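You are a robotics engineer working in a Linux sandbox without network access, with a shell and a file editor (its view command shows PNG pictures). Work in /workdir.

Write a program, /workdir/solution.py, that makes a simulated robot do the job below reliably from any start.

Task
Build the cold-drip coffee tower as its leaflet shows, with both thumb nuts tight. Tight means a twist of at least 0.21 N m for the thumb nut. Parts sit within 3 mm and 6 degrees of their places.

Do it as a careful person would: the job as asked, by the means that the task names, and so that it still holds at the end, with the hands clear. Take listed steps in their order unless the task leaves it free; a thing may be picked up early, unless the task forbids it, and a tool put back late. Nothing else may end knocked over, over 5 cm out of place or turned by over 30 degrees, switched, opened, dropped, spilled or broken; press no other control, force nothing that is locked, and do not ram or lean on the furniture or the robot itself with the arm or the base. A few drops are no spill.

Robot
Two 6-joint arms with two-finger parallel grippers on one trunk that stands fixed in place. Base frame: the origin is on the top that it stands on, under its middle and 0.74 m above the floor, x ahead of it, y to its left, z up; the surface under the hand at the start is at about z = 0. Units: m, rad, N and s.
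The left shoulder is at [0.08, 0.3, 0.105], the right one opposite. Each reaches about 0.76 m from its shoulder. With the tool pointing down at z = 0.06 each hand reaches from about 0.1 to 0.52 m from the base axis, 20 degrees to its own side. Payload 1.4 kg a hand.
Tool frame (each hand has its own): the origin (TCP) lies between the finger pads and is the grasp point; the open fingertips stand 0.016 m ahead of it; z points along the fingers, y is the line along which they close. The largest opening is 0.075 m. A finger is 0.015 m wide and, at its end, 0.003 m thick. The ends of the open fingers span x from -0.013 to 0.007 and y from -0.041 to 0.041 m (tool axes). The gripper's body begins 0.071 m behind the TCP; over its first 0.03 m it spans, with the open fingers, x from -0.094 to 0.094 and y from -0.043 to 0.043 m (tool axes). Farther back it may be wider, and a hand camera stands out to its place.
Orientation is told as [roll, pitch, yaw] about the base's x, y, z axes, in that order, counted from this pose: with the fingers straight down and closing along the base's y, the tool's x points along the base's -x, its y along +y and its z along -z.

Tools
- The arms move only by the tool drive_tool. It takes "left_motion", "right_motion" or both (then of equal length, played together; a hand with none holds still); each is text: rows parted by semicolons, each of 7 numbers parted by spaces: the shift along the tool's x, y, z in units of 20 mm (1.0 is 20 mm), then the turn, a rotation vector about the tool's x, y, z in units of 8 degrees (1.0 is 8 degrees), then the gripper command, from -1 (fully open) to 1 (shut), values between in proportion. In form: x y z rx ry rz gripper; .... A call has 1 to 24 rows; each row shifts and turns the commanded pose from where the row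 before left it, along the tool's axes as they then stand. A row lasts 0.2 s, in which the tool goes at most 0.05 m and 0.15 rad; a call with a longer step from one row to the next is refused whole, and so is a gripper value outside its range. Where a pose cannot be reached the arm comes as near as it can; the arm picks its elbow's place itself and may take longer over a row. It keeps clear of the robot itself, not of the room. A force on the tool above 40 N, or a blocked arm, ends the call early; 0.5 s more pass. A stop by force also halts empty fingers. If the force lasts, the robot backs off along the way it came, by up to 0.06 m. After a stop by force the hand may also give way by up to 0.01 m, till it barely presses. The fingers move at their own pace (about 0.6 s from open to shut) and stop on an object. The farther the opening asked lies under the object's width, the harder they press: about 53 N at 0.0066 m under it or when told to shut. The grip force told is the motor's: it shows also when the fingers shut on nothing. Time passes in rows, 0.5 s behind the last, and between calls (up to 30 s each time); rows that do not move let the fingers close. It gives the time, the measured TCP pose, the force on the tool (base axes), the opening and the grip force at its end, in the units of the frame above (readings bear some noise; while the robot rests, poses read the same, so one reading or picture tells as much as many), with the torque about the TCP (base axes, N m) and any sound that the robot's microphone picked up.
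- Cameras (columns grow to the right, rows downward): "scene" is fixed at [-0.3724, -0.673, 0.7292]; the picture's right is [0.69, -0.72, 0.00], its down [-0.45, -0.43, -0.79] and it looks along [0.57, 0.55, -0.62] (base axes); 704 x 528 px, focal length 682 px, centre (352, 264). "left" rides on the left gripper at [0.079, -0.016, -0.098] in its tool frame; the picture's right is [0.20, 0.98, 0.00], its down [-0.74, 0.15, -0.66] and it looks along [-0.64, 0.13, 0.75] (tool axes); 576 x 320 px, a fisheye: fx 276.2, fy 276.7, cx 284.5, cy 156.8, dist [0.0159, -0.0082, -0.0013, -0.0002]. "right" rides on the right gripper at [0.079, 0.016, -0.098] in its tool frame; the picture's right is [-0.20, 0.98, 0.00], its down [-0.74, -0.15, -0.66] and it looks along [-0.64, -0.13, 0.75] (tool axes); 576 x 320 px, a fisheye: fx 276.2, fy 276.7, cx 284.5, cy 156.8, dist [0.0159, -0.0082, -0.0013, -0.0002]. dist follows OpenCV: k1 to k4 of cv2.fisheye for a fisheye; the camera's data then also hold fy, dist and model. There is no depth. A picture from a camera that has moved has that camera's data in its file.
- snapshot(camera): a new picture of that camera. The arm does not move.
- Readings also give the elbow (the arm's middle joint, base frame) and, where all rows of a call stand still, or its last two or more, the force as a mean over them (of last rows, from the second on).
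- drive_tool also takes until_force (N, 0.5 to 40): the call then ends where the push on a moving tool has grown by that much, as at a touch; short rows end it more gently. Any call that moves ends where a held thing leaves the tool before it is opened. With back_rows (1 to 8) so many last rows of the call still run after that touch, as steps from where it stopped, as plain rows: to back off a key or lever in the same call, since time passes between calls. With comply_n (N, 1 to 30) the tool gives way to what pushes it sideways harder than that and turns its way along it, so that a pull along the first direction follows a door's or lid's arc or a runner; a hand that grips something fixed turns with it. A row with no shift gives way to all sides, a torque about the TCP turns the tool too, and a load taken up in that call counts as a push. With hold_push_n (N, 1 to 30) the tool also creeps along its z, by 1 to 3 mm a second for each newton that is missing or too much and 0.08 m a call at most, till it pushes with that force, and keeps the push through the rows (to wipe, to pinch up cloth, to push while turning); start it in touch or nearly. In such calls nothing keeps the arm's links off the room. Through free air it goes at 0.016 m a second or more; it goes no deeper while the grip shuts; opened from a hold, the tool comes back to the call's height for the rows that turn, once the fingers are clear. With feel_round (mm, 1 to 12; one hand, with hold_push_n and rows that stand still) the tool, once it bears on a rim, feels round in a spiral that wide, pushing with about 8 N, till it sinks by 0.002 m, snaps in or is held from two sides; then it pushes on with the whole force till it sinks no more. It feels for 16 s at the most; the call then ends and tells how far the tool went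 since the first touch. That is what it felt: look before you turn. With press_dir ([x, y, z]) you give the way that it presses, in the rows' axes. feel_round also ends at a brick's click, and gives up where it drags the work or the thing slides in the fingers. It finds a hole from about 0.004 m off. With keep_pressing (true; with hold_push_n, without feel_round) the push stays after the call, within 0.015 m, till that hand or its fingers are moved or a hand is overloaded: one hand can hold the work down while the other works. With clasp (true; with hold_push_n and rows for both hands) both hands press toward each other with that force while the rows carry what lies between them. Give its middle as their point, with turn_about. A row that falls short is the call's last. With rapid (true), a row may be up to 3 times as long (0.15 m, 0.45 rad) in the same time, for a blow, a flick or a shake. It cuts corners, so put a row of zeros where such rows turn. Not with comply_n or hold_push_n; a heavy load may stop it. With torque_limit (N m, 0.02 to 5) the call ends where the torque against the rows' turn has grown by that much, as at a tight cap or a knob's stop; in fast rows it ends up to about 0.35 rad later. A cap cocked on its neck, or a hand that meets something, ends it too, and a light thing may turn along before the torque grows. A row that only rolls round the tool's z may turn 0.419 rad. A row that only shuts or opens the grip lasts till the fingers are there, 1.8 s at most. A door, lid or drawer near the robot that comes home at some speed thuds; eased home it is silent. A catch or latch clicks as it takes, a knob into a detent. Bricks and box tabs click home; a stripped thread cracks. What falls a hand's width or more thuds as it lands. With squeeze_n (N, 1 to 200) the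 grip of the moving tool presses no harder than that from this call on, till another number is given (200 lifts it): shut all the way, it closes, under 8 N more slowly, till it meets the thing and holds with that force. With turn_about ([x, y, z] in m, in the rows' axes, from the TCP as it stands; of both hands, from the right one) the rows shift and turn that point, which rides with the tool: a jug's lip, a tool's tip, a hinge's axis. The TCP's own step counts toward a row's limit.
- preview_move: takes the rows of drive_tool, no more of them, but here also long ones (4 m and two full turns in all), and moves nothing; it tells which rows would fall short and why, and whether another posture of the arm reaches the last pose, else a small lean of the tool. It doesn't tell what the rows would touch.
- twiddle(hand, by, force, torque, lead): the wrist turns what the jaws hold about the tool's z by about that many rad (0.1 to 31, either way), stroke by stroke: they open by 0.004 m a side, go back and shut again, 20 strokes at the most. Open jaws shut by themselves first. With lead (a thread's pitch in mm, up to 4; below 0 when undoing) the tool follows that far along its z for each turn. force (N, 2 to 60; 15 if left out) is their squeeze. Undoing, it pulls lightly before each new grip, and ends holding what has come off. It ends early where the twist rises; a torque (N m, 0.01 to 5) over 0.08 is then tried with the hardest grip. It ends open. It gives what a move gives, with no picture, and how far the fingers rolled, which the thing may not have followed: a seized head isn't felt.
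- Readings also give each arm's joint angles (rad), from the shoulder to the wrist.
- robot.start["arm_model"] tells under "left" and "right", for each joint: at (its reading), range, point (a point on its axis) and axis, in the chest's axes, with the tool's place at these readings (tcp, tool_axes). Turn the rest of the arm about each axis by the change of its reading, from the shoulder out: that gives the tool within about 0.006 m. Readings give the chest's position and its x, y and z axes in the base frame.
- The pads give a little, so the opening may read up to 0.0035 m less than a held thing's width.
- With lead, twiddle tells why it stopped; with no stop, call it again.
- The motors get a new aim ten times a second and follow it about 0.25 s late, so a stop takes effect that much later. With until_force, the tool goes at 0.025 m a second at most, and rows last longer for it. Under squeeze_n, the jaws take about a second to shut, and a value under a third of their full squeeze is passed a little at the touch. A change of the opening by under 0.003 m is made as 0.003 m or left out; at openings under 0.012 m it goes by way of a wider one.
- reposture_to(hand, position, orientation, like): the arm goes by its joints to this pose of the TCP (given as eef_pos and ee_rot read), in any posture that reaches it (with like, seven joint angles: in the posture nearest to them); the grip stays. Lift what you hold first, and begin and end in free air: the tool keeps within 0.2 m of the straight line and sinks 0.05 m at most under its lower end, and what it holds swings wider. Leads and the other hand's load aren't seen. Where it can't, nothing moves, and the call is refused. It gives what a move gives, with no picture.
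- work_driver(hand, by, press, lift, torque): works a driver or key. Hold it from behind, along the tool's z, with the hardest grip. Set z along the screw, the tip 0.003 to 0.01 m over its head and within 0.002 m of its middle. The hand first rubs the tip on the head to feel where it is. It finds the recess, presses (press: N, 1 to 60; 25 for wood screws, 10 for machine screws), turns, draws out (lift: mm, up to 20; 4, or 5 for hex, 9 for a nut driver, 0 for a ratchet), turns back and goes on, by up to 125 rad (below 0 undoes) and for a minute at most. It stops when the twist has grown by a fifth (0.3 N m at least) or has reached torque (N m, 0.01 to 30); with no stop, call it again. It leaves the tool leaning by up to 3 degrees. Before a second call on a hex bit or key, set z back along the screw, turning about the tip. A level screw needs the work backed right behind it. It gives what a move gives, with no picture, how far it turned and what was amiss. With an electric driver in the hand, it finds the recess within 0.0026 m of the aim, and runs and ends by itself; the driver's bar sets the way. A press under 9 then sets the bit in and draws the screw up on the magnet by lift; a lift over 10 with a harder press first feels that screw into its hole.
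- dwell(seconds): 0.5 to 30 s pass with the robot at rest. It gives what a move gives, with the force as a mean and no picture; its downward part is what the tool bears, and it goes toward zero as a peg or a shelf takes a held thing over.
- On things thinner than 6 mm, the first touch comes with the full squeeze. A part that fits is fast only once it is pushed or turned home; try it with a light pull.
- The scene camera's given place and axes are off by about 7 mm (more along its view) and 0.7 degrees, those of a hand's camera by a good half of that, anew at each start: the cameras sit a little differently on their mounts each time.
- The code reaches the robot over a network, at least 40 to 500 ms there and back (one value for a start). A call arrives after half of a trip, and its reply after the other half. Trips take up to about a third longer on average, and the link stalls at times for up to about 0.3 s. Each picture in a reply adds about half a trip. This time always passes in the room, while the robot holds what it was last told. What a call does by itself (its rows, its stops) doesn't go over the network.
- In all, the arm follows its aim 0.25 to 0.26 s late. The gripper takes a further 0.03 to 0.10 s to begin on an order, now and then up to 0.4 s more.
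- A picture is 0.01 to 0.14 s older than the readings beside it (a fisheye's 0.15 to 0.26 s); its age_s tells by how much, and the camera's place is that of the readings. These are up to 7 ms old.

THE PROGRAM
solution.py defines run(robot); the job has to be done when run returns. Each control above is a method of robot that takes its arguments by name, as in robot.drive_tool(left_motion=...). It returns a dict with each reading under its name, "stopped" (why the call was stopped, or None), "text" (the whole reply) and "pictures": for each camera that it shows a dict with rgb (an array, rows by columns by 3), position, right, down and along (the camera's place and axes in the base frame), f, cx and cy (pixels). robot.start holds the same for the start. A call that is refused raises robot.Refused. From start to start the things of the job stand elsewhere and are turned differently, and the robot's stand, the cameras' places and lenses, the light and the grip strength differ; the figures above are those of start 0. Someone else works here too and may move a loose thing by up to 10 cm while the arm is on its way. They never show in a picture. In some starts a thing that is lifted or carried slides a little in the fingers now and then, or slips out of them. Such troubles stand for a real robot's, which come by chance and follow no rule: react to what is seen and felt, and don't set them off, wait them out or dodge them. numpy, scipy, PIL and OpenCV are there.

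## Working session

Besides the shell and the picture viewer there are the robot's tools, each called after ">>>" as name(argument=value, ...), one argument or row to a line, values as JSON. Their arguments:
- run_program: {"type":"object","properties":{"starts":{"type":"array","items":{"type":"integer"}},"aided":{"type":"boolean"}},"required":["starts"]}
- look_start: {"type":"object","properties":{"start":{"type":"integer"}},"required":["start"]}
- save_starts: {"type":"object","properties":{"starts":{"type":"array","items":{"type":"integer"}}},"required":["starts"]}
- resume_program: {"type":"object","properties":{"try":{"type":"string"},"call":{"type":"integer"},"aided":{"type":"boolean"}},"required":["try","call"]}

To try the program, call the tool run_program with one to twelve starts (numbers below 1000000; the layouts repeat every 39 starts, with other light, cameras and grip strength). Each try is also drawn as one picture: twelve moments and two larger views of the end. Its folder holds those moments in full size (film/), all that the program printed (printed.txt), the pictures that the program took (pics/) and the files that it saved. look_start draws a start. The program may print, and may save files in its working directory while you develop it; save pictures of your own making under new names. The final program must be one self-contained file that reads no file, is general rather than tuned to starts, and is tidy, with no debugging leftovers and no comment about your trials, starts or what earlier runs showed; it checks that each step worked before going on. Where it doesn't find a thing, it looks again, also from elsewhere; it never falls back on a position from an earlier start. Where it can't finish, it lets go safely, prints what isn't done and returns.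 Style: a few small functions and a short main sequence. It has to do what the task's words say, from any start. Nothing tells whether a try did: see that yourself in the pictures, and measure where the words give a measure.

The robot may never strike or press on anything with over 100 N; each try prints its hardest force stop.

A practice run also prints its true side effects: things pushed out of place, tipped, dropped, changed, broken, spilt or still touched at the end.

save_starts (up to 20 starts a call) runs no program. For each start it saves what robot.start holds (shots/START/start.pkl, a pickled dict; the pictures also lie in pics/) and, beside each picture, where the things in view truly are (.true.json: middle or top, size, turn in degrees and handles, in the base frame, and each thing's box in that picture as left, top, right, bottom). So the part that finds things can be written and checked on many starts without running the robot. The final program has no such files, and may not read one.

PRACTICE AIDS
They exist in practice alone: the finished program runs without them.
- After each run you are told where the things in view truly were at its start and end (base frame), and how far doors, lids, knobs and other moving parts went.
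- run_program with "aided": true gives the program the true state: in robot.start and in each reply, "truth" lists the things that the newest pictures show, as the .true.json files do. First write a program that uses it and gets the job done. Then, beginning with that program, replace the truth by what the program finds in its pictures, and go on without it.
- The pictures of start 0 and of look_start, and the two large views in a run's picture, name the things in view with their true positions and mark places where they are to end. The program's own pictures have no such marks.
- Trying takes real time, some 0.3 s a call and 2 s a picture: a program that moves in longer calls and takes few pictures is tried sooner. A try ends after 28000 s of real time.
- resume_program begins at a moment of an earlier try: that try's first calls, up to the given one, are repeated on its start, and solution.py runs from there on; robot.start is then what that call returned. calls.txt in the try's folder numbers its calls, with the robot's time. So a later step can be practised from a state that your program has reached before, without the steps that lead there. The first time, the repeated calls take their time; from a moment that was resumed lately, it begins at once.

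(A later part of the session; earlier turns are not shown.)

```bash
cd /workdir; cat src/g_plan.py src/h_work.py; cat dev/log.py dev/x3.py mk.sh
```

```text
# ---------------------------------------------------------------- planning

# The leaflet's steps. In mm on the base: where a part goes, the height at which it rests, the height at
# which it begins to fit closely, and how far it may slide home by itself; then the part that centres it.
Step = namedtuple('Step', 'kind x seat rim drop within')
STEPS = [Step('carafe', 0, 25, 28, 0, None),
         Step('tube', -75, 25, 219, 45, None), Step('tube', 75, 25, 219, 45, None),
         Step('shelf', 0, 105, 219, 30, None),
         Step('grounds', 0, 99, 115, 0, None), Step('strainer', 0, 117, 153, 12, 'grounds'),
         Step('tube', -75, 115, 219, 20, None), Step('tube', 75, 115, 219, 20, None),
         Step('shelf', 0, 195, 219, 0, None),
         Step('nut', -75, 216, 219, 0, None), Step('nut', 75, 216, 219, 0, None),
         Step('flask', 0, 184.5, 194.5, 0, None), Step('lid', 0, 256, 263, 0, 'flask')]
# How round parts are held, in mm: their width, the point of the fingers that meets their axis, and its heights.
HOLDS = {'carafe': (58, 0, (36, 50)), 'tube': (18, 6, (65, 71)), 'grounds': (52, 0, (36, 44)),
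         'strainer': (43.4, 7, (37, 42)), 'flask': (58, 0, (48, 62)), 'lid': (18, 9, (24, 27)),
         'nut': (27.6, 10, (10, 11.5, 13))}
PARK = np.array([1.1, -.45, 1.5, 1.3, 0, 0])
UP = np.array([0, 0, 1.])


def grasps(kind):
    """Tool poses in a part's own frame, with their costs, for each width between the fingers."""
    if kind == 'shelf':
        arms = [(x, 0, heading) for x in (46, 57) for heading in (0, np.pi)]
        ring = [(28.7 * np.cos(a), 28.7 * np.sin(a), a + side * np.pi / 2) for a in np.arange(50, 131, 10) * DEG for side in (-1, 1)]
        sets = [(28, 10, (10, 12), arms, 0), (16, 10, (10, 12), ring, 1)]
    else:
        sets = [(*HOLDS[kind], [(0, 0, 0)], 0)]
    for width, depth, heights, spots, cost in sets:
        options = [(shift(x * MM, y * MM, z * MM) @ pointing(heading, tilt * DEG) @ shift(MM, 0, -depth * MM),
                    cost + (z - heights[0]) / heights[0] * 3 + (tilt / 70) ** 2)
                   for x, y, heading in spots for z in heights for tilt in range(-100, 101, 5)]
        yield width * MM, *map(np.array, zip(*options))


def turns(kind, gap=10):
    """The turns about its axis that leave a part as it is."""
    return spin(2, np.arange(0, 360, 180 if kind == 'shelf' else gap) * DEG)


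def spread(width):
    """The opening that clears a part."""
    return min(OPEN, width + (.013 if width < .017 else .02))


def backed(poses, distance):
    """Tool poses drawn back and up."""
    return shift(*np.moveaxis(distance * unit(UP - poses[..., :3, 2]), -1, 0)) @ poses


def tighter(space, poses, ease):
    """Lowers the ease of each way, which is 0 where it is blocked, to what these tool poses on it leave."""
    ease, open_ = ease.copy(), ease > 0
    q = solve(space.arm.stand, poses[open_])
    ease[open_] = np.minimum(ease[open_], np.maximum(np.minimum(space(q) / .003, (space.arm.slack(q) - .035) / .08), 0))
    return ease


def strain(ease):
    return np.where(ease > 0, 3 * np.exp(-ease), np.inf)


def pick_costs(space, tools):
    """What it costs to come to each tool pose, and to lift a part from there."""
    ease = np.full(tools.shape[:-2], 9.)
    for poses in tools, backed(tools, .02), backed(tools, .05), shift(z=.035) @ tools:
        ease = tighter(space, poses, ease)
    return strain(ease)


def put_costs(space, tools, axis, step):
    """What it costs to lower a part along an axis to each tool pose, and how far above it to let go."""
    ease, best, drop = np.full(tools.shape[:-2], 9.), np.full(tools.shape[:-2], np.inf), np.zeros(tools.shape[:-2])
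    top = step.rim - step.seat + 20
    for height in np.r_[np.linspace(top, step.drop, 2 + int(top / 35))[:-1], np.linspace(step.drop, 0, 1 + step.drop // 6)]:
        poses = shift(*axis * height * MM) @ tools
        ease = tighter(space, poses, ease)
        if height <= step.drop:
            cost = strain(tighter(space, backed(poses, .045), tighter(space, backed(poses, .02), ease))) + height / 12
            best, drop = np.minimum(best, cost), np.where(cost < best, height * MM, drop)
    return best, drop


def seat(rig, step):
    """The pose in which a step's part rests in the tower."""
    base = rig.one('base')
    x, y = rig.one(step.within).local[:2, 3] if step.within else (step.x * MM, 0)
    return base.pose @ shift(x, y, step.seat * MM)


def lone_space(rig, arm, opening):
    """The room of an empty hand while the other arm is parked."""
    other = rig.other(arm)
    things = [thing for thing in rig.things if thing is not arm.held]
    return Space(arm, things + rig.fixed[:1] + other.things(mirrored(other, PARK)), opening)


Grasp = namedtuple('Grasp', 'cost arm thing pose width')


def choose_grasp(rig, things, step):
    """The cheapest way to take one of the things such that it can be put in the step's place."""
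    options, place = [Grasp(np.inf, *[None] * 4)], seat(rig, step)
    for arm in rig.arms:
        for width, poses, costs in grasps(step.kind):
            space, turned = lone_space(rig, arm, spread(width)), turns(step.kind)[:, None] @ poses
            costs = costs + put_costs(space, place @ turned, place[:3, 2], step)[0].min(0)
            turned, costs = turned[:, costs < np.inf], costs[costs < np.inf]
            for thing in things if len(costs) else ():
                total = costs + pick_costs(space, thing.pose @ turned)
                best = np.unravel_index(total.argmin(), total.shape)
                options.append(Grasp(total[best], arm, thing, turned[best], width))
    return min(options, key=lambda option: option.cost)


def vantage(rig, arm, points, keep_clear=(), across=None):
    """Joint angles from which an arm's camera has a good view of some points, best at right angles to a line."""
    count, rng, middle = 6000, rig.rng, np.mean(points, 0)
    sight = unit(np.c_[rng.uniform(-.8, .8, count), rng.uniform(-.35, .1, count), np.ones(count)])
    reach = rng.uniform(.12, .32, count)
    tools = shift(*middle) @ pointing(rng.uniform(-2.6, 2.6, count), rng.uniform(-.9, 1.1, count)) @ spin(0, rng.normal(0, .25, count))
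    tools = tools @ shift(*-carry(arm.camera, sight * reach[:, None]).T)
    q, cameras = solve(arm.stand, tools), tools @ arm.camera
    seen, lines = carry(inv(cameras), np.array(points)), unit(middle - cameras[:, :3, 3])
    cost = reach / .06 + ((lines[:, 2] + .35) / .3) ** 2 + np.nan_to_num(abs(q - arm.q).max(1))
    cost += 0 if across is None else 4 * (unit(lines[:, :2]) @ unit(across[:2])) ** 2
    cost += 3 * (abs(seen[..., :2]) > seen[..., 2:] * [1.2, .5]).any(-1).sum(1)
    order = [i for i in np.argsort(cost + 99 * (arm.slack(q) < .06))[:500]]
    order = np.array(order)[rig.space(arm, more=keep_clear)(q[order]) > .012][:60]
    screens = [thing for thing in rig.things if thing.kind not in ('board', 'leaflet')] + rig.other(arm).things()
    for i in order:
        eye, own = cameras[i, :3, 3], Thing('hand', tools[i], hand(arm.side, 4))
        rays = np.vstack([point + np.outer(np.linspace(.03, norm(eye - point) - .025, 30), unit(eye - point)) for point in points])
        gaps = np.min([thing.distance(rays) for thing in screens + [own]], 0).reshape(len(points), -1).min(1)
        cost[i] += 5 * np.clip(1 - gaps / .008, 0, 1).sum()
    if not len(order):
        raise Trouble('no place to look from')
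    return q[order[cost[order].argmin()]]


# ---------------------------------------------------------------- taking and putting

# Doubts in mm and degrees: of a part in the fingers, in the tool's axes, and of the tower after a touch.
GRIPPED, SLIPPED, JOGGED = (1.5, .3, 1.5, .5, 2, .5), (1.5, .1, 1.5, .2, 2, .2), (1.5, 1.5, .2, .4, .4, .8)


def park(rig, arm):
    if abs(arm.q - mirrored(arm, PARK)).max() > .1:
        arm.opening = .004
        rig.travel(arm, mirrored(arm, PARK))


def take(rig, grasp):
    """Grips a part, lifts it and measures how it sits in the fingers."""
    _, arm, thing, pose, width = grasp
    park(rig, rig.other(arm))
    arm.opening = spread(width)
    rig.travel(arm, solve(arm.stand, backed(thing.pose @ pose, .05)))
    for distance, tolerance in (.04, .002), (0, .001):
        rig.look(arm)
        goal = backed(thing.pose @ pose, distance)
        rig.slide(arm, goal, pace=.6)
        rig.creep(arm, goal, [goal[:3, 3]], tolerance)
    rig.look(arm)
    rig.grip(arm, 0)
    if abs(arm.width + .001 - width) > .004:
        raise Trouble('the %s is not between the fingers' % thing.kind)
    off = step_of(inv(arm.pose) @ thing.pose @ pose) * [1, 0, 1, 0, 1, 0]
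    arm.held, thing.holder, thing.local = thing, arm, nudge(off) @ inv(pose)
    rig.doubt(thing, GRIPPED, inv(thing.local), fresh=True)
    rig.slide(arm, shift(z=.035) @ arm.pose, pace=.6, free=False)
    rig.look(arm)


def fitting(step):
    """The points of a part, in its own frame, that have to meet the tower exactly."""
    return np.array([[-.075, 0, 0], [.075, 0, 0]] if step.kind == 'shelf' else [[0, 0, .01 * (step.kind == 'flask')]])


def insert(rig, arm, step, turn, drop):
    """Lines the held part up over its place, with the other camera watching, and lowers it."""
    thing, watcher, base = arm.held, rig.other(arm), rig.one('base')
    rim = (step.rim - step.seat) * MM

    def part(height):
        return seat(rig, step) @ shift(z=height) @ turn

    def tool(height):
        return part(height) @ inv(thing.local)

    def look():
        rig.doubt(thing, SLIPPED, inv(thing.local))
        rig.look(arm, watcher)

    rig.travel(arm, solve(arm.stand, tool(rim + .02)))
    sweep = [tool(rim + .02), tool(rim), tool((rim + drop) / 2), tool(drop), backed(tool(drop), .045)]
    sweep = [each for q in solve(arm.stand, np.array(sweep)) if np.isfinite(q).all() for each in arm.things(q, OPEN)]
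    points = carry(part(rim), fitting(step))
    rig.travel(watcher, vantage(rig, watcher, points, sweep, arm.pose[:3, 2]))
    entry = max(rim - .011, drop)
    for attempt in range(5):
        look()
        rig.slide(arm, tool(rim + .005), pace=.5)
        for tolerance in .0008, .0005:
            rig.creep(arm, tool(rim + .003), carry(part(rim + .003), fitting(step)), tolerance)
            rig.look(arm, watcher)
        rig.slide(arm, tool(entry - .001), pace=.3, free=False)
        rig.doubt(base, JOGGED)
        look()
        if carry(inv(seat(rig, step)) @ thing.pose, fitting(step))[:, 2].max() - fitting(step)[0, 2] < (rim + entry) / 2:
            break
        rig.slide(arm, tool(rim + .012), pace=.5, free=False)
        rig.doubt(base, JOGGED)
    else:
        raise Trouble('the %s does not go in' % step.kind)
    if entry > drop:
        rig.slide(arm, tool(drop), pace=.8, free=False)
        rig.doubt(base, JOGGED)
        look()


def release(rig, arm, width, holder=None, pose=None):
    """Opens the fingers, draws them back and looks how the part stands."""
    thing = arm.held
    pose = thing.pose if pose is None else pose
    rig.grip(arm, spread(width))
    arm.held, thing.holder, thing.local = None, holder, inv(holder.pose) @ pose if holder else pose
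    rig.doubt(thing, (1.2, 1.2, 1.5, 1.5, 1.5, .5), fresh=True)
    rig.doubt(rig.one('base'), JOGGED)
    rig.slide(arm, backed(arm.pose, .045), pace=.7, free=False)
    rig.look(*rig.arms)


def put(rig, arm, step, width):
    thing, place, spins = arm.held, seat(rig, step), turns(step.kind)
    costs, drops = put_costs(lone_space(rig, arm, spread(width)), place @ spins @ inv(thing.local), place[:3, 2], step)
    if costs.min() == np.inf:
        raise Trouble('the %s cannot be put in as it is held' % step.kind)
    insert(rig, arm, step, spins[costs.argmin()], drops[costs.argmin()])
    release(rig, arm, width, rig.one('base'), seat(rig, step) @ spins[costs.argmin()])


def mount(rig, step):
    loose = [thing for thing in rig.things if thing.kind == step.kind and not thing.holder]
    grasp = choose_grasp(rig, loose, step)
    if grasp.cost == np.inf:
        raise Trouble('no way to take the %s' % step.kind)
    take(rig, grasp)
    put(rig, grasp.arm, step, grasp.width)


import pickle, time, traceback, json, os
class Logged:
    """dev only: logs every call and keeps the pictures"""
    def __init__(s,robot):
        s.robot=robot; s.start=robot.start; s.Refused=robot.Refused; s.truth=robot.start.get('truth'); s.t0=time.time()
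        s.log=[('start',{},dict(robot.start,pictures={c:dict(p,rgb=None) for c,p in robot.start.get('pictures',{}).items()}),None)]; s.out=open('out.txt','w'); s.clock=0
        for c,p in robot.start.get('pictures',{}).items(): cv2.imwrite('s_%s.png'%c,p['rgb'][...,::-1])
    def say(s,*a): print('[%d t=%.0f r=%.0f]'%(len(s.log)-1,s.clock,time.time()-s.t0),*a,file=s.out,flush=True)
    def __getattr__(s,name):
        def call(**k):
            r=getattr(s.robot,name)(**k); s.truth=r.get('truth',s.truth); s.clock=r.get('clock',s.clock)
            for c,p in r.get('pictures',{}).items(): cv2.imwrite('v%04d.png'%len(s.log),p['rgb'][...,::-1])
            s.log.append((name,k,dict(r,pictures={c:dict(p,rgb=None) for c,p in r.get('pictures',{}).items()}),None))
            ex=[l for l in r['text'].split('\n') if l and not l.startswith(('left_','right_','chest','clock','taken','left joints allow','right joints allow','head pan'))]
            if ex: s.say('   #',name,ex)
            return r
        return call
    def save(s): pickle.dump(s.log,open('log.pkl','wb'))
KINDS={'tower base':'base','coffee carafe':'carafe','spacer tube':'tube','tower shelf':'shelf','grounds cylinder':'grounds','coffee strainer':'strainer','water flask':'flask','flask lid':'lid','thumb nut':'nut','blue work board':'board','coffee tower leaflet':'leaflet'}
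def true_things(truth):
    out=[]
    for t in truth:
        k=KINDS[t['name']]; yaw=t['yaw']*DEG+(np.pi/2 if k in('board','leaflet') else 0)
        out.append(Thing(k,shift(*t['centre'])@spin(2,yaw)@shift(z=-t['size'][2]/2))); out[-1].truth=t
    return out
def run(robot):
    global say, L
    np.set_printoptions(precision=4,suppress=True,linewidth=200)
    L=Logged(robot); say=L.say
    try: main(L)
    except Exception: say(traceback.format_exc())
    L.save()
def tdiff(t):
    "estimate less truth"
    T=[u for u in (L.truth or []) if KINDS[u['name']]==t.kind]
    if not T or t.kind in('board','leaflet'): return ''
    c=carry(t.pose,np.array([[0,0,(t.points[:,2].max())/2]]))[0]; u=min(T,key=lambda u:norm(c-u['centre']))
    return 'err%s tilt %.1f/%s'%(((c-u['centre'])/MM).round(1),np.degrees(np.arccos(min(1,t.pose[2,2]))),u['tilt'])+(' yaw %.1f/%s'%(np.degrees(np.arctan2(t.pose[1,0],t.pose[0,0])),u['yaw']) if t.kind in('base','shelf','nut') else '')
def mmdeg(p): return (step_of(p)/np.repeat([MM,DEG],3)).round(1).tolist()
FOCUS=[None]
def trace():
    G=globals()
    def wrap(owner,name,after,before=None):
        f=getattr(owner,name) if owner else G[name]
        def g(*a,**k):
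            n=len(L.log)
            if before: before(*a,**k)
            r=f(*a,**k)
            if after: after(r,len(L.log)-n,*a,**k)
            return r
        setattr(owner,name,g) if owner else G.__setitem__(name,g)
    def looked(r,n,rig,*arms):
        t=FOCUS[0]; b=rig.one('base'); s=lambda t:'%d/%.2f'%rig.support.get(t,(0,0))
        if t is None: return
        rel=inv(b.pose)@t.pose; near=t.holder is not None and abs(rel[1,3])<.02 and abs(rel[0,3])<.1
        say('  look',''.join(a.name[0] for a in arms),t.kind,s(t),tdiff(t),*(('| at',(rel[:3,3]/MM).round(1),'lean',(rel[:2,2]/DEG).round(1),'yaw %.1f'%np.degrees(np.arctan(rel[1,0]/rel[0,0])) if t.kind=='shelf' else '','| base',s(b),tdiff(b)) if near else ()))
    wrap(Rig,'look',looked)
    wrap(Rig,'creep',lambda r,n,rig,arm,goal,pts,tol:say('  creep',n,'miss',((carry(arm.pose@inv(goal),np.array(pts))-pts)/MM).round(1).tolist()))
    wrap(Rig,'slide',lambda r,n,rig,arm,goal,**k:say('  slide miss',((arm.pose-goal)[:3,3]/MM).round(1),'F',L.log[-1][2][arm.name+'_force']))
    wrap(Rig,'grip',lambda r,n,rig,arm,o,**k:say('  grip %.1f -> %.1f'%(o/MM,arm.width/MM),L.log[-1][2][arm.name+'_grasp_force']))
    wrap(None,'take',lambda r,n,rig,g:say('  held off plan',mmdeg(g.thing.local@g.pose)),lambda rig,g:(FOCUS.__setitem__(0,g.thing),say('TAKE',g.thing.kind,g.arm.name,'cost %.1f'%g.cost,'at',g.pose[:3,3]/MM,'t %.0f'%np.degrees(np.arccos(-g.pose[2,2])))))
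    wrap(None,'insert',None,lambda rig,arm,step,turn,drop,*a:say(' INSERT',step,'drop',drop))
def checkpoint(rig,tag):
    th=rig.things; ref=lambda h:None if h is None else h.name if h in rig.arms else th.index(h)
    pickle.dump(dict(call=len(L.log)-1,cov=rig.covariance,things=[(t.kind,t.local,ref(t.holder),{k:v for k,v in vars(t).items() if k not in('kind','local','holder','solids','points')}) for t in th],
        arms=[{k:(th.index(v) if k=='held' and v else v) for k,v in vars(a).items()} for a in rig.arms]),open('ck_%s.pkl'%tag,'wb')); say('CHECKPOINT',tag)
    L.save()
def restore(robot,d):
    rig=Rig.__new__(Rig); rig.arms=[]
    for v in d['arms']: a=Arm.__new__(Arm); vars(a).update(v); rig.arms.append(a)
    real=globals()['Arm']; it=iter(rig.arms); globals()['Arm']=lambda *a:next(it); Rig.__init__(rig,robot); globals()['Arm']=real
    rig.covariance=d['cov']; rig.things=[Thing(k,p) for k,p,_,_ in d['things']]
    for t,(_,_,h,x) in zip(rig.things,d['things']): t.holder=None if h is None else rig.arms[h=='right'] if isinstance(h,str) else rig.things[h]; vars(t).update(x)
    for a in rig.arms: a.held=None if a.held is None else rig.things[a.held]
    return rig
def aided_start(robot):
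    rig=Rig(robot); views=rig.survey(); rig.covariance=4*calibrate(rig.arms,views)
    for a in rig.arms: a.gains=balance([v for v in views if v.arm is a])
    for t in true_things(robot.start['truth']):
        if t.kind=='board': t.local[2,3]=0
        rig.doubt(t,(2,2,.2,.1,.1,2))
    rig.absorb(views,5); say('; '.join('%s %s'%(t.kind,tdiff(t)) for t in rig.things))
    for a in rig.arms: park(rig,a)
    return rig
def main(robot):
    trace(); rig=aided_start(robot)
    for i,step in enumerate(STEPS[:9]):
        checkpoint(rig,i); mount(rig,step)
    checkpoint(rig,9)
#!/bin/sh
# mk.sh [experiment] : builds solution.py
cd /workdir
if [ -n "$1" ]; then cat src/[a-y]_*.py dev/log.py dev/$1.py > solution.py; else cat src/[a-z]_*.py > solution.py; fi
```

```bash
cd /workdir; cat dev/replay.py dev/fake.py dev/plantest.py dev/layouts.py dev/view.py dev/show.py; ls runs/012_start35 | head -80; ls runs/012_start35 | wc -l; du -sh runs/*
```

```text
import sys,types,glob,pickle,numpy as np,cv2,time
sys.path.insert(0,'/workdir/dev')
from view import load,sheet,folder
np.set_printoptions(precision=4,suppress=True,linewidth=200)
S=types.ModuleType('S'); sys.modules['S']=S
for f in sorted(glob.glob('/workdir/src/[a-z]_*.py'))+['/workdir/dev/log.py']: exec(compile(open(f).read(),f,'exec'),S.__dict__)
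S.say=print
def replay(n,s=None):
    d=folder(n,s); log=load(n,s) if n>8 else None
    if log is None:
        log=load(n,s); log[0][2]['pictures']=pickle.load(open('/workdir/shots/%s/start.pkl'%d.split('start')[-1],'rb'))['pictures']
    rig=S.Rig(types.SimpleNamespace(start=log[0][2])); T={a:S.frames(a.plan,a.aim)[-1] for a in rig.arms}; views=[]
    for i,(name,k,r,_) in enumerate(log[1:],1):
        if name=='snapshot':
            if k['camera']=='scene': continue
            a=rig.arms[k['camera']=='right']; v=S.View(a,r['pictures'][a.name],rig.arms); v.i=i; v.truth=r.get('truth'); views.append(v)
        elif 'left_eef_pos' in r:
            for a in rig.arms:
                if name=='drive_tool' and a.name+'_motion' in k:
                    for row in k[a.name+'_motion'].split(';'): T[a]=T[a]@S.nudge(np.array(row.split()[:6],float)*np.repeat([.02,8*S.DEG],3))
                    a.aim=S.solve(a.plan,T[a])
                a.read(r)
    return rig,views,log
def calibrated(n,s):
    rig,views,log=replay(n,s); f='/tmp/cal_%d_%d.pkl'%(n,s)
    try: P,E,N=pickle.load(open(f,'rb'))
    except Exception:
        P=S.calibrate(rig.arms,views[:28]); E=[a.errors for a in rig.arms]; N=[v.noise for v in views]; pickle.dump((P,E,N),open(f,'wb'))
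    for a,e in zip(rig.arms,E): a.errors=e.copy(); a.correct()
    for v,e in zip(views,N): v.noise=e.copy(); v.locate()
    return rig,views,log,P
def side(v,pose,R=36,z0=-6,z1=86,k=6,grid=True):
    "picture rectified to the limb plane of an axis"
    eye=S.carry(S.inv(pose),v.pose[None,:3,3])[0]; r,z=np.meshgrid(np.arange(-R*k,R*k)/k*1e-3,np.arange(z1*k,z0*k,-1)/k*1e-3)
    a=np.arctan2(eye[1],eye[0])+np.arccos(np.clip(r/np.hypot(*eye[:2]),-1,1))
    uv=v.pixels(S.carry(pose,np.stack([r*np.cos(a),r*np.sin(a),z],-1).reshape(-1,3))).reshape(*r.shape,2).astype('f')
    m=cv2.remap(v.rgb,uv[...,0],uv[...,1],cv2.INTER_CUBIC); m=(255*(m/255.)**.75).astype('u1')
    if grid:
        for zz in range(-(-z0//5)*5,z1,5):
            for rr in range(-R//5*5+5,R,5): cv2.circle(m,((rr+R)*k,(z1-zz)*k),1+(rr==0 or zz%10==0 and rr%10==0),(255,0,0),-1)
            if zz%10==0: cv2.putText(m,str(zz),(0,(z1-zz)*k+4),0,.4,(255,255,0))
    return m
def overlay(v,things,scene=None,k=2,crop=None,gam=.8):
    v.locate(); o=S.Outline(v,things,scene or things); o.search(4); m=cv2.resize((255*(v.rgb/255.)**gam).astype('u1'),None,fx=k,fy=k,interpolation=cv2.INTER_CUBIC)
    good=((o.strength*np.exp(-o.found**2)).sum(1)>.15)
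    for p,g in zip(o.pixels,good): cv2.circle(m,tuple(((p+.5)*k*16-8).round().astype(int)),12,(0,255,0) if g else (255,0,0),-1,cv2.LINE_AA,4)
    if crop is not None:
        c=(v.pixels(np.array([crop[0]]))[0]*k).astype(int); r=crop[1]*k; m=np.pad(m,((r+900,r+900),(r+900,r+900),(0,0)))[c[1]+900:c[1]+900+2*r,c[0]+900:c[0]+900+2*r]
    return np.ascontiguousarray(m[::-1,::-1])
def report(things):
    for t in things:
        if hasattr(t,'truth'):
            c=S.carry(t.pose,np.array([[0,0,t.truth['size'][2]/2]]))[0]; print('  %-8s err'%t.kind,((c-t.truth['centre'])*1e3).round(1),'tilt %.1f/%s'%(np.degrees(np.arccos(t.pose[2,2])),t.truth['tilt']),'yaw %.1f/%s'%(np.degrees(np.arctan2(t.pose[1,0],t.pose[0,0])),t.truth['yaw']) if t.kind in('base','shelf','board','leaflet') else '',getattr(t,'sup',''))
from scipy.linalg import block_diag
def free_views(n,s,iters=2,verbose=False):
    "camera poses from outlines alone, things held near their true places"
    rig,V,log,P=calibrated(n,s); T=[t for t in S.true_things(log[0][2]['truth']) if t.kind!='leaflet' and t.truth['tilt']<1]; sc=T+[S.Thing('table',np.eye(4))]+[S.Thing('x',t.local@S.shift(z=0),[S.Round('paper',55 if t.kind!='shelf' else 100,-20,80)]) for t in S.true_things(log[0][2]['truth']) if t.truth['tilt']>=1]
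    for a in rig.arms: a.gains=S.balance([v for v in V[:28] if v.arm is a])
    T0=[t.local for t in T]; P=block_diag(P*4,*[np.diag(np.array([3e-4,3e-4,1e-5,1e-5,1e-5,.005])**2) for t in T])
    S.fit(V[:28],T,sc,rig.arms,P,rounds=4,noise=2)
    for t,p in zip(T,T0): t.local=p
    for it in range(iters):
        for v in V:
            v.locate()
            if len(S.Outline(v,T,sc).owner)<150: v.n=0; continue
            e=v.arm.errors; sp=np.full(36,1e-7); sp[S.MOUNT]=[.004]*3+[.012]*3 if it==0 else [.002]*3+[.005]*3
            C,sup=S.fit([v],T,sc,[v.arm],np.diag(np.r_[sp,np.full(6*len(T),1e-7)]**2),rounds=4); v.locate(); cam=v.pose; v.arm.errors=e; v.C=C[S.MOUNT,S.MOUNT]
            r,m=v.joints[v.arm]; v.noise=S.solve(v.arm.stand,cam@S.inv(v.arm.camera))-r-m@e[:24]; v.locate(); v.n=sum(a*b for a,b in sup.values()); v.sup=v.n/sum(a for a,b in sup.values())
        S.fit([v for v in V if v.n],T,sc,[],np.diag(np.tile([1e-4,1e-4,1e-6,1e-6,1e-6,.002],len(T))**2),rounds=1,noise=3)
    return rig,V,T,sc
def plane(v,pose,z,R=45,k=6,cx=0,RY=None):
    RY=RY or R; x,y=np.meshgrid(np.arange(-R*k,R*k)/k+cx,np.arange(RY*k,-RY*k,-1)/k)
    uv=v.pixels(S.carry(pose,np.stack([x,y,z+0*x],-1).reshape(-1,3)*1e-3)).reshape(*x.shape,2).astype('f')
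    m=cv2.remap(v.rgb,uv[...,0],uv[...,1],cv2.INTER_CUBIC); m=(255*(m/255.)**.7).astype('u1')
    for yy in range(-RY//5*5+5,RY,5):
        for xx in range(-(-(cx-R)//5)*5,cx+R,5): cv2.circle(m,((xx+R-cx)*k,(RY-yy)*k),1+(xx==0 or yy==0),(255,0,0),-1)
    return m
# kinematic stand-in for the robot, to test programs offline (no vision: fit is stubbed)
import sys; sys.path.insert(0,'/workdir/dev')
from plantest import *
from scipy.spatial.transform import Rotation
class Fake:
    class Refused(Exception): pass
    def __init__(s,start):
        s.start=dict(start); s.r={k:v for k,v in start.items() if k!='pictures'}; s.r['clock']=0; s.T={}; s.plan={h:S.shift(.06,.3*k,.105) for h,k in S.SIDES.items()}; s.width=lambda h:0
        for h in s.plan:
            T=S.shift(*start[h+'_eef_pos']); T[:3,:3]=Rotation.from_euler('xyz',start[h+'_ee_rot']).as_matrix(); s.T[h]=T@S.DOWN
        s.q={h:S.solve(s.plan[h],s.T[h]) for h in s.T}; s.rng=np.random.default_rng(1)
    def drive_tool(s,**k):
        for h in s.T:
            if h+'_motion' not in k: continue
            rows=np.array([r.split() for r in k[h+'_motion'].split(';')],float); assert len(rows)<=24
            d=np.array([7,14,16,14,14,14])*1e-3*(1+.1*s.rng.normal(size=6))
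            for r in rows:
                st=r[:6]*np.repeat([.02,8*S.DEG],3)
                assert S.norm(st[:3])<=.05 and S.norm(st[3:])<=.15,'ROW TOO LONG'
                s.T[h]=s.T[h]@S.nudge(st); a=S.solve(s.plan[h],s.T[h]); assert np.isfinite(a).all(); s.q[h]=np.clip(s.q[h],a-d,a+d)
            T=S.frames(s.plan[h],s.q[h])[-1]
            s.r[h+'_eef_pos']=T[:3,3].tolist(); s.r[h+'_ee_rot']=Rotation.from_matrix((T@S.DOWN)[:3,:3]).as_euler('xyz').tolist(); w=(1-rows[-1,6])/2*.075; s.r[h+'_gripper_width']=w if w>1e-4 else s.width(h)
        s.r['clock']+=.2*len(rows)+.8
        return dict(s.r,stopped=None,text='')
    def snapshot(s,camera): s.r['clock']+=.4; return dict(pictures={camera:s.start['pictures'][camera]},text='',stopped=None)
def faked(n):
    import os; os.makedirs('/tmp/fk',exist_ok=True); os.chdir('/tmp/fk')
    rig=setup(n); F=Fake(rig.robot.start); S.L=rig.robot=S.Logged(F); S.say=S.L.say; S.cv2=types.SimpleNamespace(imwrite=lambda *a:0); S.fit=lambda v,t,s,a,c,**k:(c,{x:(200,.7) for x in t})
    take=S.take
    def tk(rig,g,*a): F.width=lambda h:g.width-.001; return take(rig,g,*a)
    S.take=tk; S.trace()
    for a in rig.arms: rig.follow(a,S.between(a.q,a.q-[0,0,.65,0,0,0])); a.opening=.004
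    for a in rig.arms: S.park(rig,a)
    return rig
if __name__=='__main__':
    rig=faked(int(sys.argv[1]))
    for step in S.STEPS[:9]: S.mount(rig,step); print(step.kind,S.L.clock,time.time()-S.L.t0,len(S.L.log),flush=True)
import sys; sys.path.insert(0,'/workdir/dev')
from layouts import *
def setup(n):
    st=pickle.load(open('/workdir/shots/%d/start.pkl'%n,'rb')); rig=S.Rig(types.SimpleNamespace(start=st))
    for t in S.true_things(truth(n)):
        if t.kind=='board': t.local[2,3]=0
        if t.truth['tilt']>1 and t.kind!='board': t.local[2,3]=max(t.local[2,3],.01)
        rig.doubt(t,[1]*6)
    for a in rig.arms: a.errors[S.STAND][4]=-.016; a.correct()
    return rig
if __name__=='__main__':
  for n in map(int,sys.argv[1:]):
    rig=setup(n); base=rig.one('base'); out=[]; t0=time.time()
    for step in S.STEPS:
        loose=[t for t in rig.things if t.kind==step.kind and not t.holder]; g=S.choose_grasp(rig,loose,step); t=g.thing or loose[0]; P=S.seat(rig,step)
        if g.cost<np.inf:
            c,d=S.put_costs(S.lone_space(rig,g.arm,S.spread(g.width)),P@S.turns(step.kind)@g.pose,P[:3,2],step)
            out.append('%s%s %.1f t%d%s%s'%(step.kind[:2],g.arm.name[0].upper(),g.cost,round(np.degrees(np.arctan2(-g.pose[2,0],-g.pose[2,2]))),' d%d'%(d[c.argmin()]*1e3) if d[c.argmin()] else '',' ring' if g.width<.017 else ''))
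        else: out.append(step.kind[:2]+' XXXX')
        t.holder=base; t.local=S.inv(base.pose)@P@S.shift(z=-.011*(step.kind=='nut'))
    print(n,'%.0fs'%(time.time()-t0),' | '.join(out),flush=True)
import sys,json,glob; sys.path.insert(0,'/workdir/dev')
from replay import *
def truth(n):
    T={}
    fs=sorted(glob.glob('/workdir/shots/%d/pics/*.true.json'%n))
    out=[]
    for f in fs:
        for t in json.load(open(f))['things']:
            if not any(u['name']==t['name'] and u['centre']==t['centre'] for u in out): out.append(t)
    return out
if __name__=='__main__':
    ims=[]
    for n in range(39):
        if n==30: continue
        m=np.full((215,400,3),235,'u1'); P=lambda x,y:(int(200-y*290),int(205-x*290))
        T=S.true_things(truth(n))
        for t in sorted(T,key=lambda t:t.kind!='board'):
            col={'board':(150,180,220),'base':(140,80,40),'carafe':(255,140,0),'tube':(0,0,0),'shelf':(190,120,70),'grounds':(0,180,180),'strainer':(120,120,120),'flask':(0,80,255),'lid':(120,0,0),'nut':(200,180,0),'leaflet':(255,255,255)}[t.kind]
            for s in t.solids[:3]:
                p=S.carry(t.pose,s.points); cv2.fillConvexPoly(m,cv2.convexHull(np.array([P(*q[:2]) for q in p])),col)
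            if t.truth['tilt']>2 and t.kind!='leaflet': cv2.putText(m,str(int(t.truth['tilt'])),P(*t.truth['centre'][:2]),0,.45,(255,0,0),1)
        for y in(.3,-.3): cv2.circle(m,P(.06,y),6,(0,0,0),1)
        cv2.putText(m,'%d (%d)'%(n,len(T)),(3,16),0,.55,(0,0,0),2); ims.append(m)
    sheet(ims[:20],4,path='/tmp/a.png'); sheet(ims[20:],4,path='/tmp/b.png')
import pickle,sys,glob,numpy as np,cv2
def folder(n,s=None): return sorted(glob.glob('/workdir/runs/%03d_%s'%(n,'*' if s is None else 'start%d'%s)))[0]
def load(n,s=None):
    d=folder(n,s); log=pickle.load(open(d+'/log.pkl','rb'))
    for i,e in enumerate(log):
        for c,p in e[2].get('pictures',{}).items(): p['rgb']=cv2.imread(d+('/v%04d.png'%i if i else '/s_%s.png'%c))[...,::-1].copy()
    return log
def shots(log):
    out=[];r=log[0][2]
    for i,e in enumerate(log):
        if 'left_eef_pos' in e[2]: r=e[2]
        if e[0]=='snapshot': c=e[1]['camera']; out.append(dict(i=i,cam=c,pic=e[2]['pictures'][c],r=r,truth=e[2].get('truth'),cmd=e[3]))
    return out
def sheet(ims,cols,scale=1,path='/tmp/m.png',labels=None):
    ims=[cv2.resize(np.ascontiguousarray(m),None,fx=scale,fy=scale,interpolation=cv2.INTER_CUBIC if scale>1 else cv2.INTER_AREA) for m in ims]
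    H=max(m.shape[0] for m in ims);W=max(m.shape[1] for m in ims)
    S=np.zeros((H*(-(-len(ims)//cols)),W*cols,3),np.uint8)
    for i,m in enumerate(ims):
        if m.ndim==2: m=np.dstack([m]*3)
        if labels is not None: cv2.putText(m,str(labels[i]),(3,16),0,.55,(255,255,0),2)
        S[i//cols*H:i//cols*H+m.shape[0],i%cols*W:i%cols*W+m.shape[1]]=m
    cv2.imwrite(path,S[...,::-1])
import sys,os; sys.path.insert(0,'/workdir/dev')
from view import *
# show.py cols scale run:start:call ...
ims=[];lab=[]
for a in sys.argv[3:]:
    n,s,cs=a.split(':')
    for c in cs.split(','):
        m=cv2.imread(folder(int(n),int(s))+'/v%04d.png'%int(c))[::-1,::-1,::-1]; ims.append((255*(m/255.)**.8).astype('u1')); lab.append('%s:%s'%(s,c))
sheet(ims,int(sys.argv[1]),float(sys.argv[2]),labels=lab)
calls.txt
ck_0.pkl
ck_1.pkl
ck_2.pkl
ck_3.pkl
ck_4.pkl
ck_5.pkl
ck_6.pkl
ck_7.pkl
ck_8.pkl
ck_9.pkl
film
film.png
log.pkl
out.txt
pics
printed.txt
s_left.png
s_right.png
s_scene.png
solution.py
v0003.png
v0004.png
v0006.png
v0007.png
v0009.png
v0010.png
v0012.png
v0013.png
v0015.png
v0016.png
v0018.png
v0019.png
v0021.png
v0022.png
v0025.png
v0026.png
v0028.png
v0029.png
v0031.png
v0032.png
v0034.png
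v0035.png
v0037.png
v0038.png
v0040.png
v0041.png
v0043.png
v0044.png
v0050.png
v0052.png
v0055.png
v0058.png
v0064.png
v0065.png
v0074.png
v0075.png
v0083.png
v0084.png
v0086.png
v0087.png
v0090.png
v0091.png
v0096.png
v0098.png
v0101.png
v0104.png
v0108.png
v0109.png
v0118.png
v0119.png
v0127.png
v0128.png
v0130.png
v0131.png
v0133.png
v0134.png
v0137.png
v0138.png
v0141.png
191
1.4M	runs/003_start0
1.4M	runs/004_start0
3.9M	runs/005_start0
1.8M	runs/006_start0
35M	runs/007_start35
22M	runs/008_start17
21M	runs/008_start2
21M	runs/008_start22
23M	runs/008_start9
39M	runs/009_start0
42M	runs/009_start35
8.7M	runs/010_start35
24M	runs/011_start0
24M	runs/011_start12
23M	runs/011_start35
27M	runs/012_start0
102M	runs/012_start35
```

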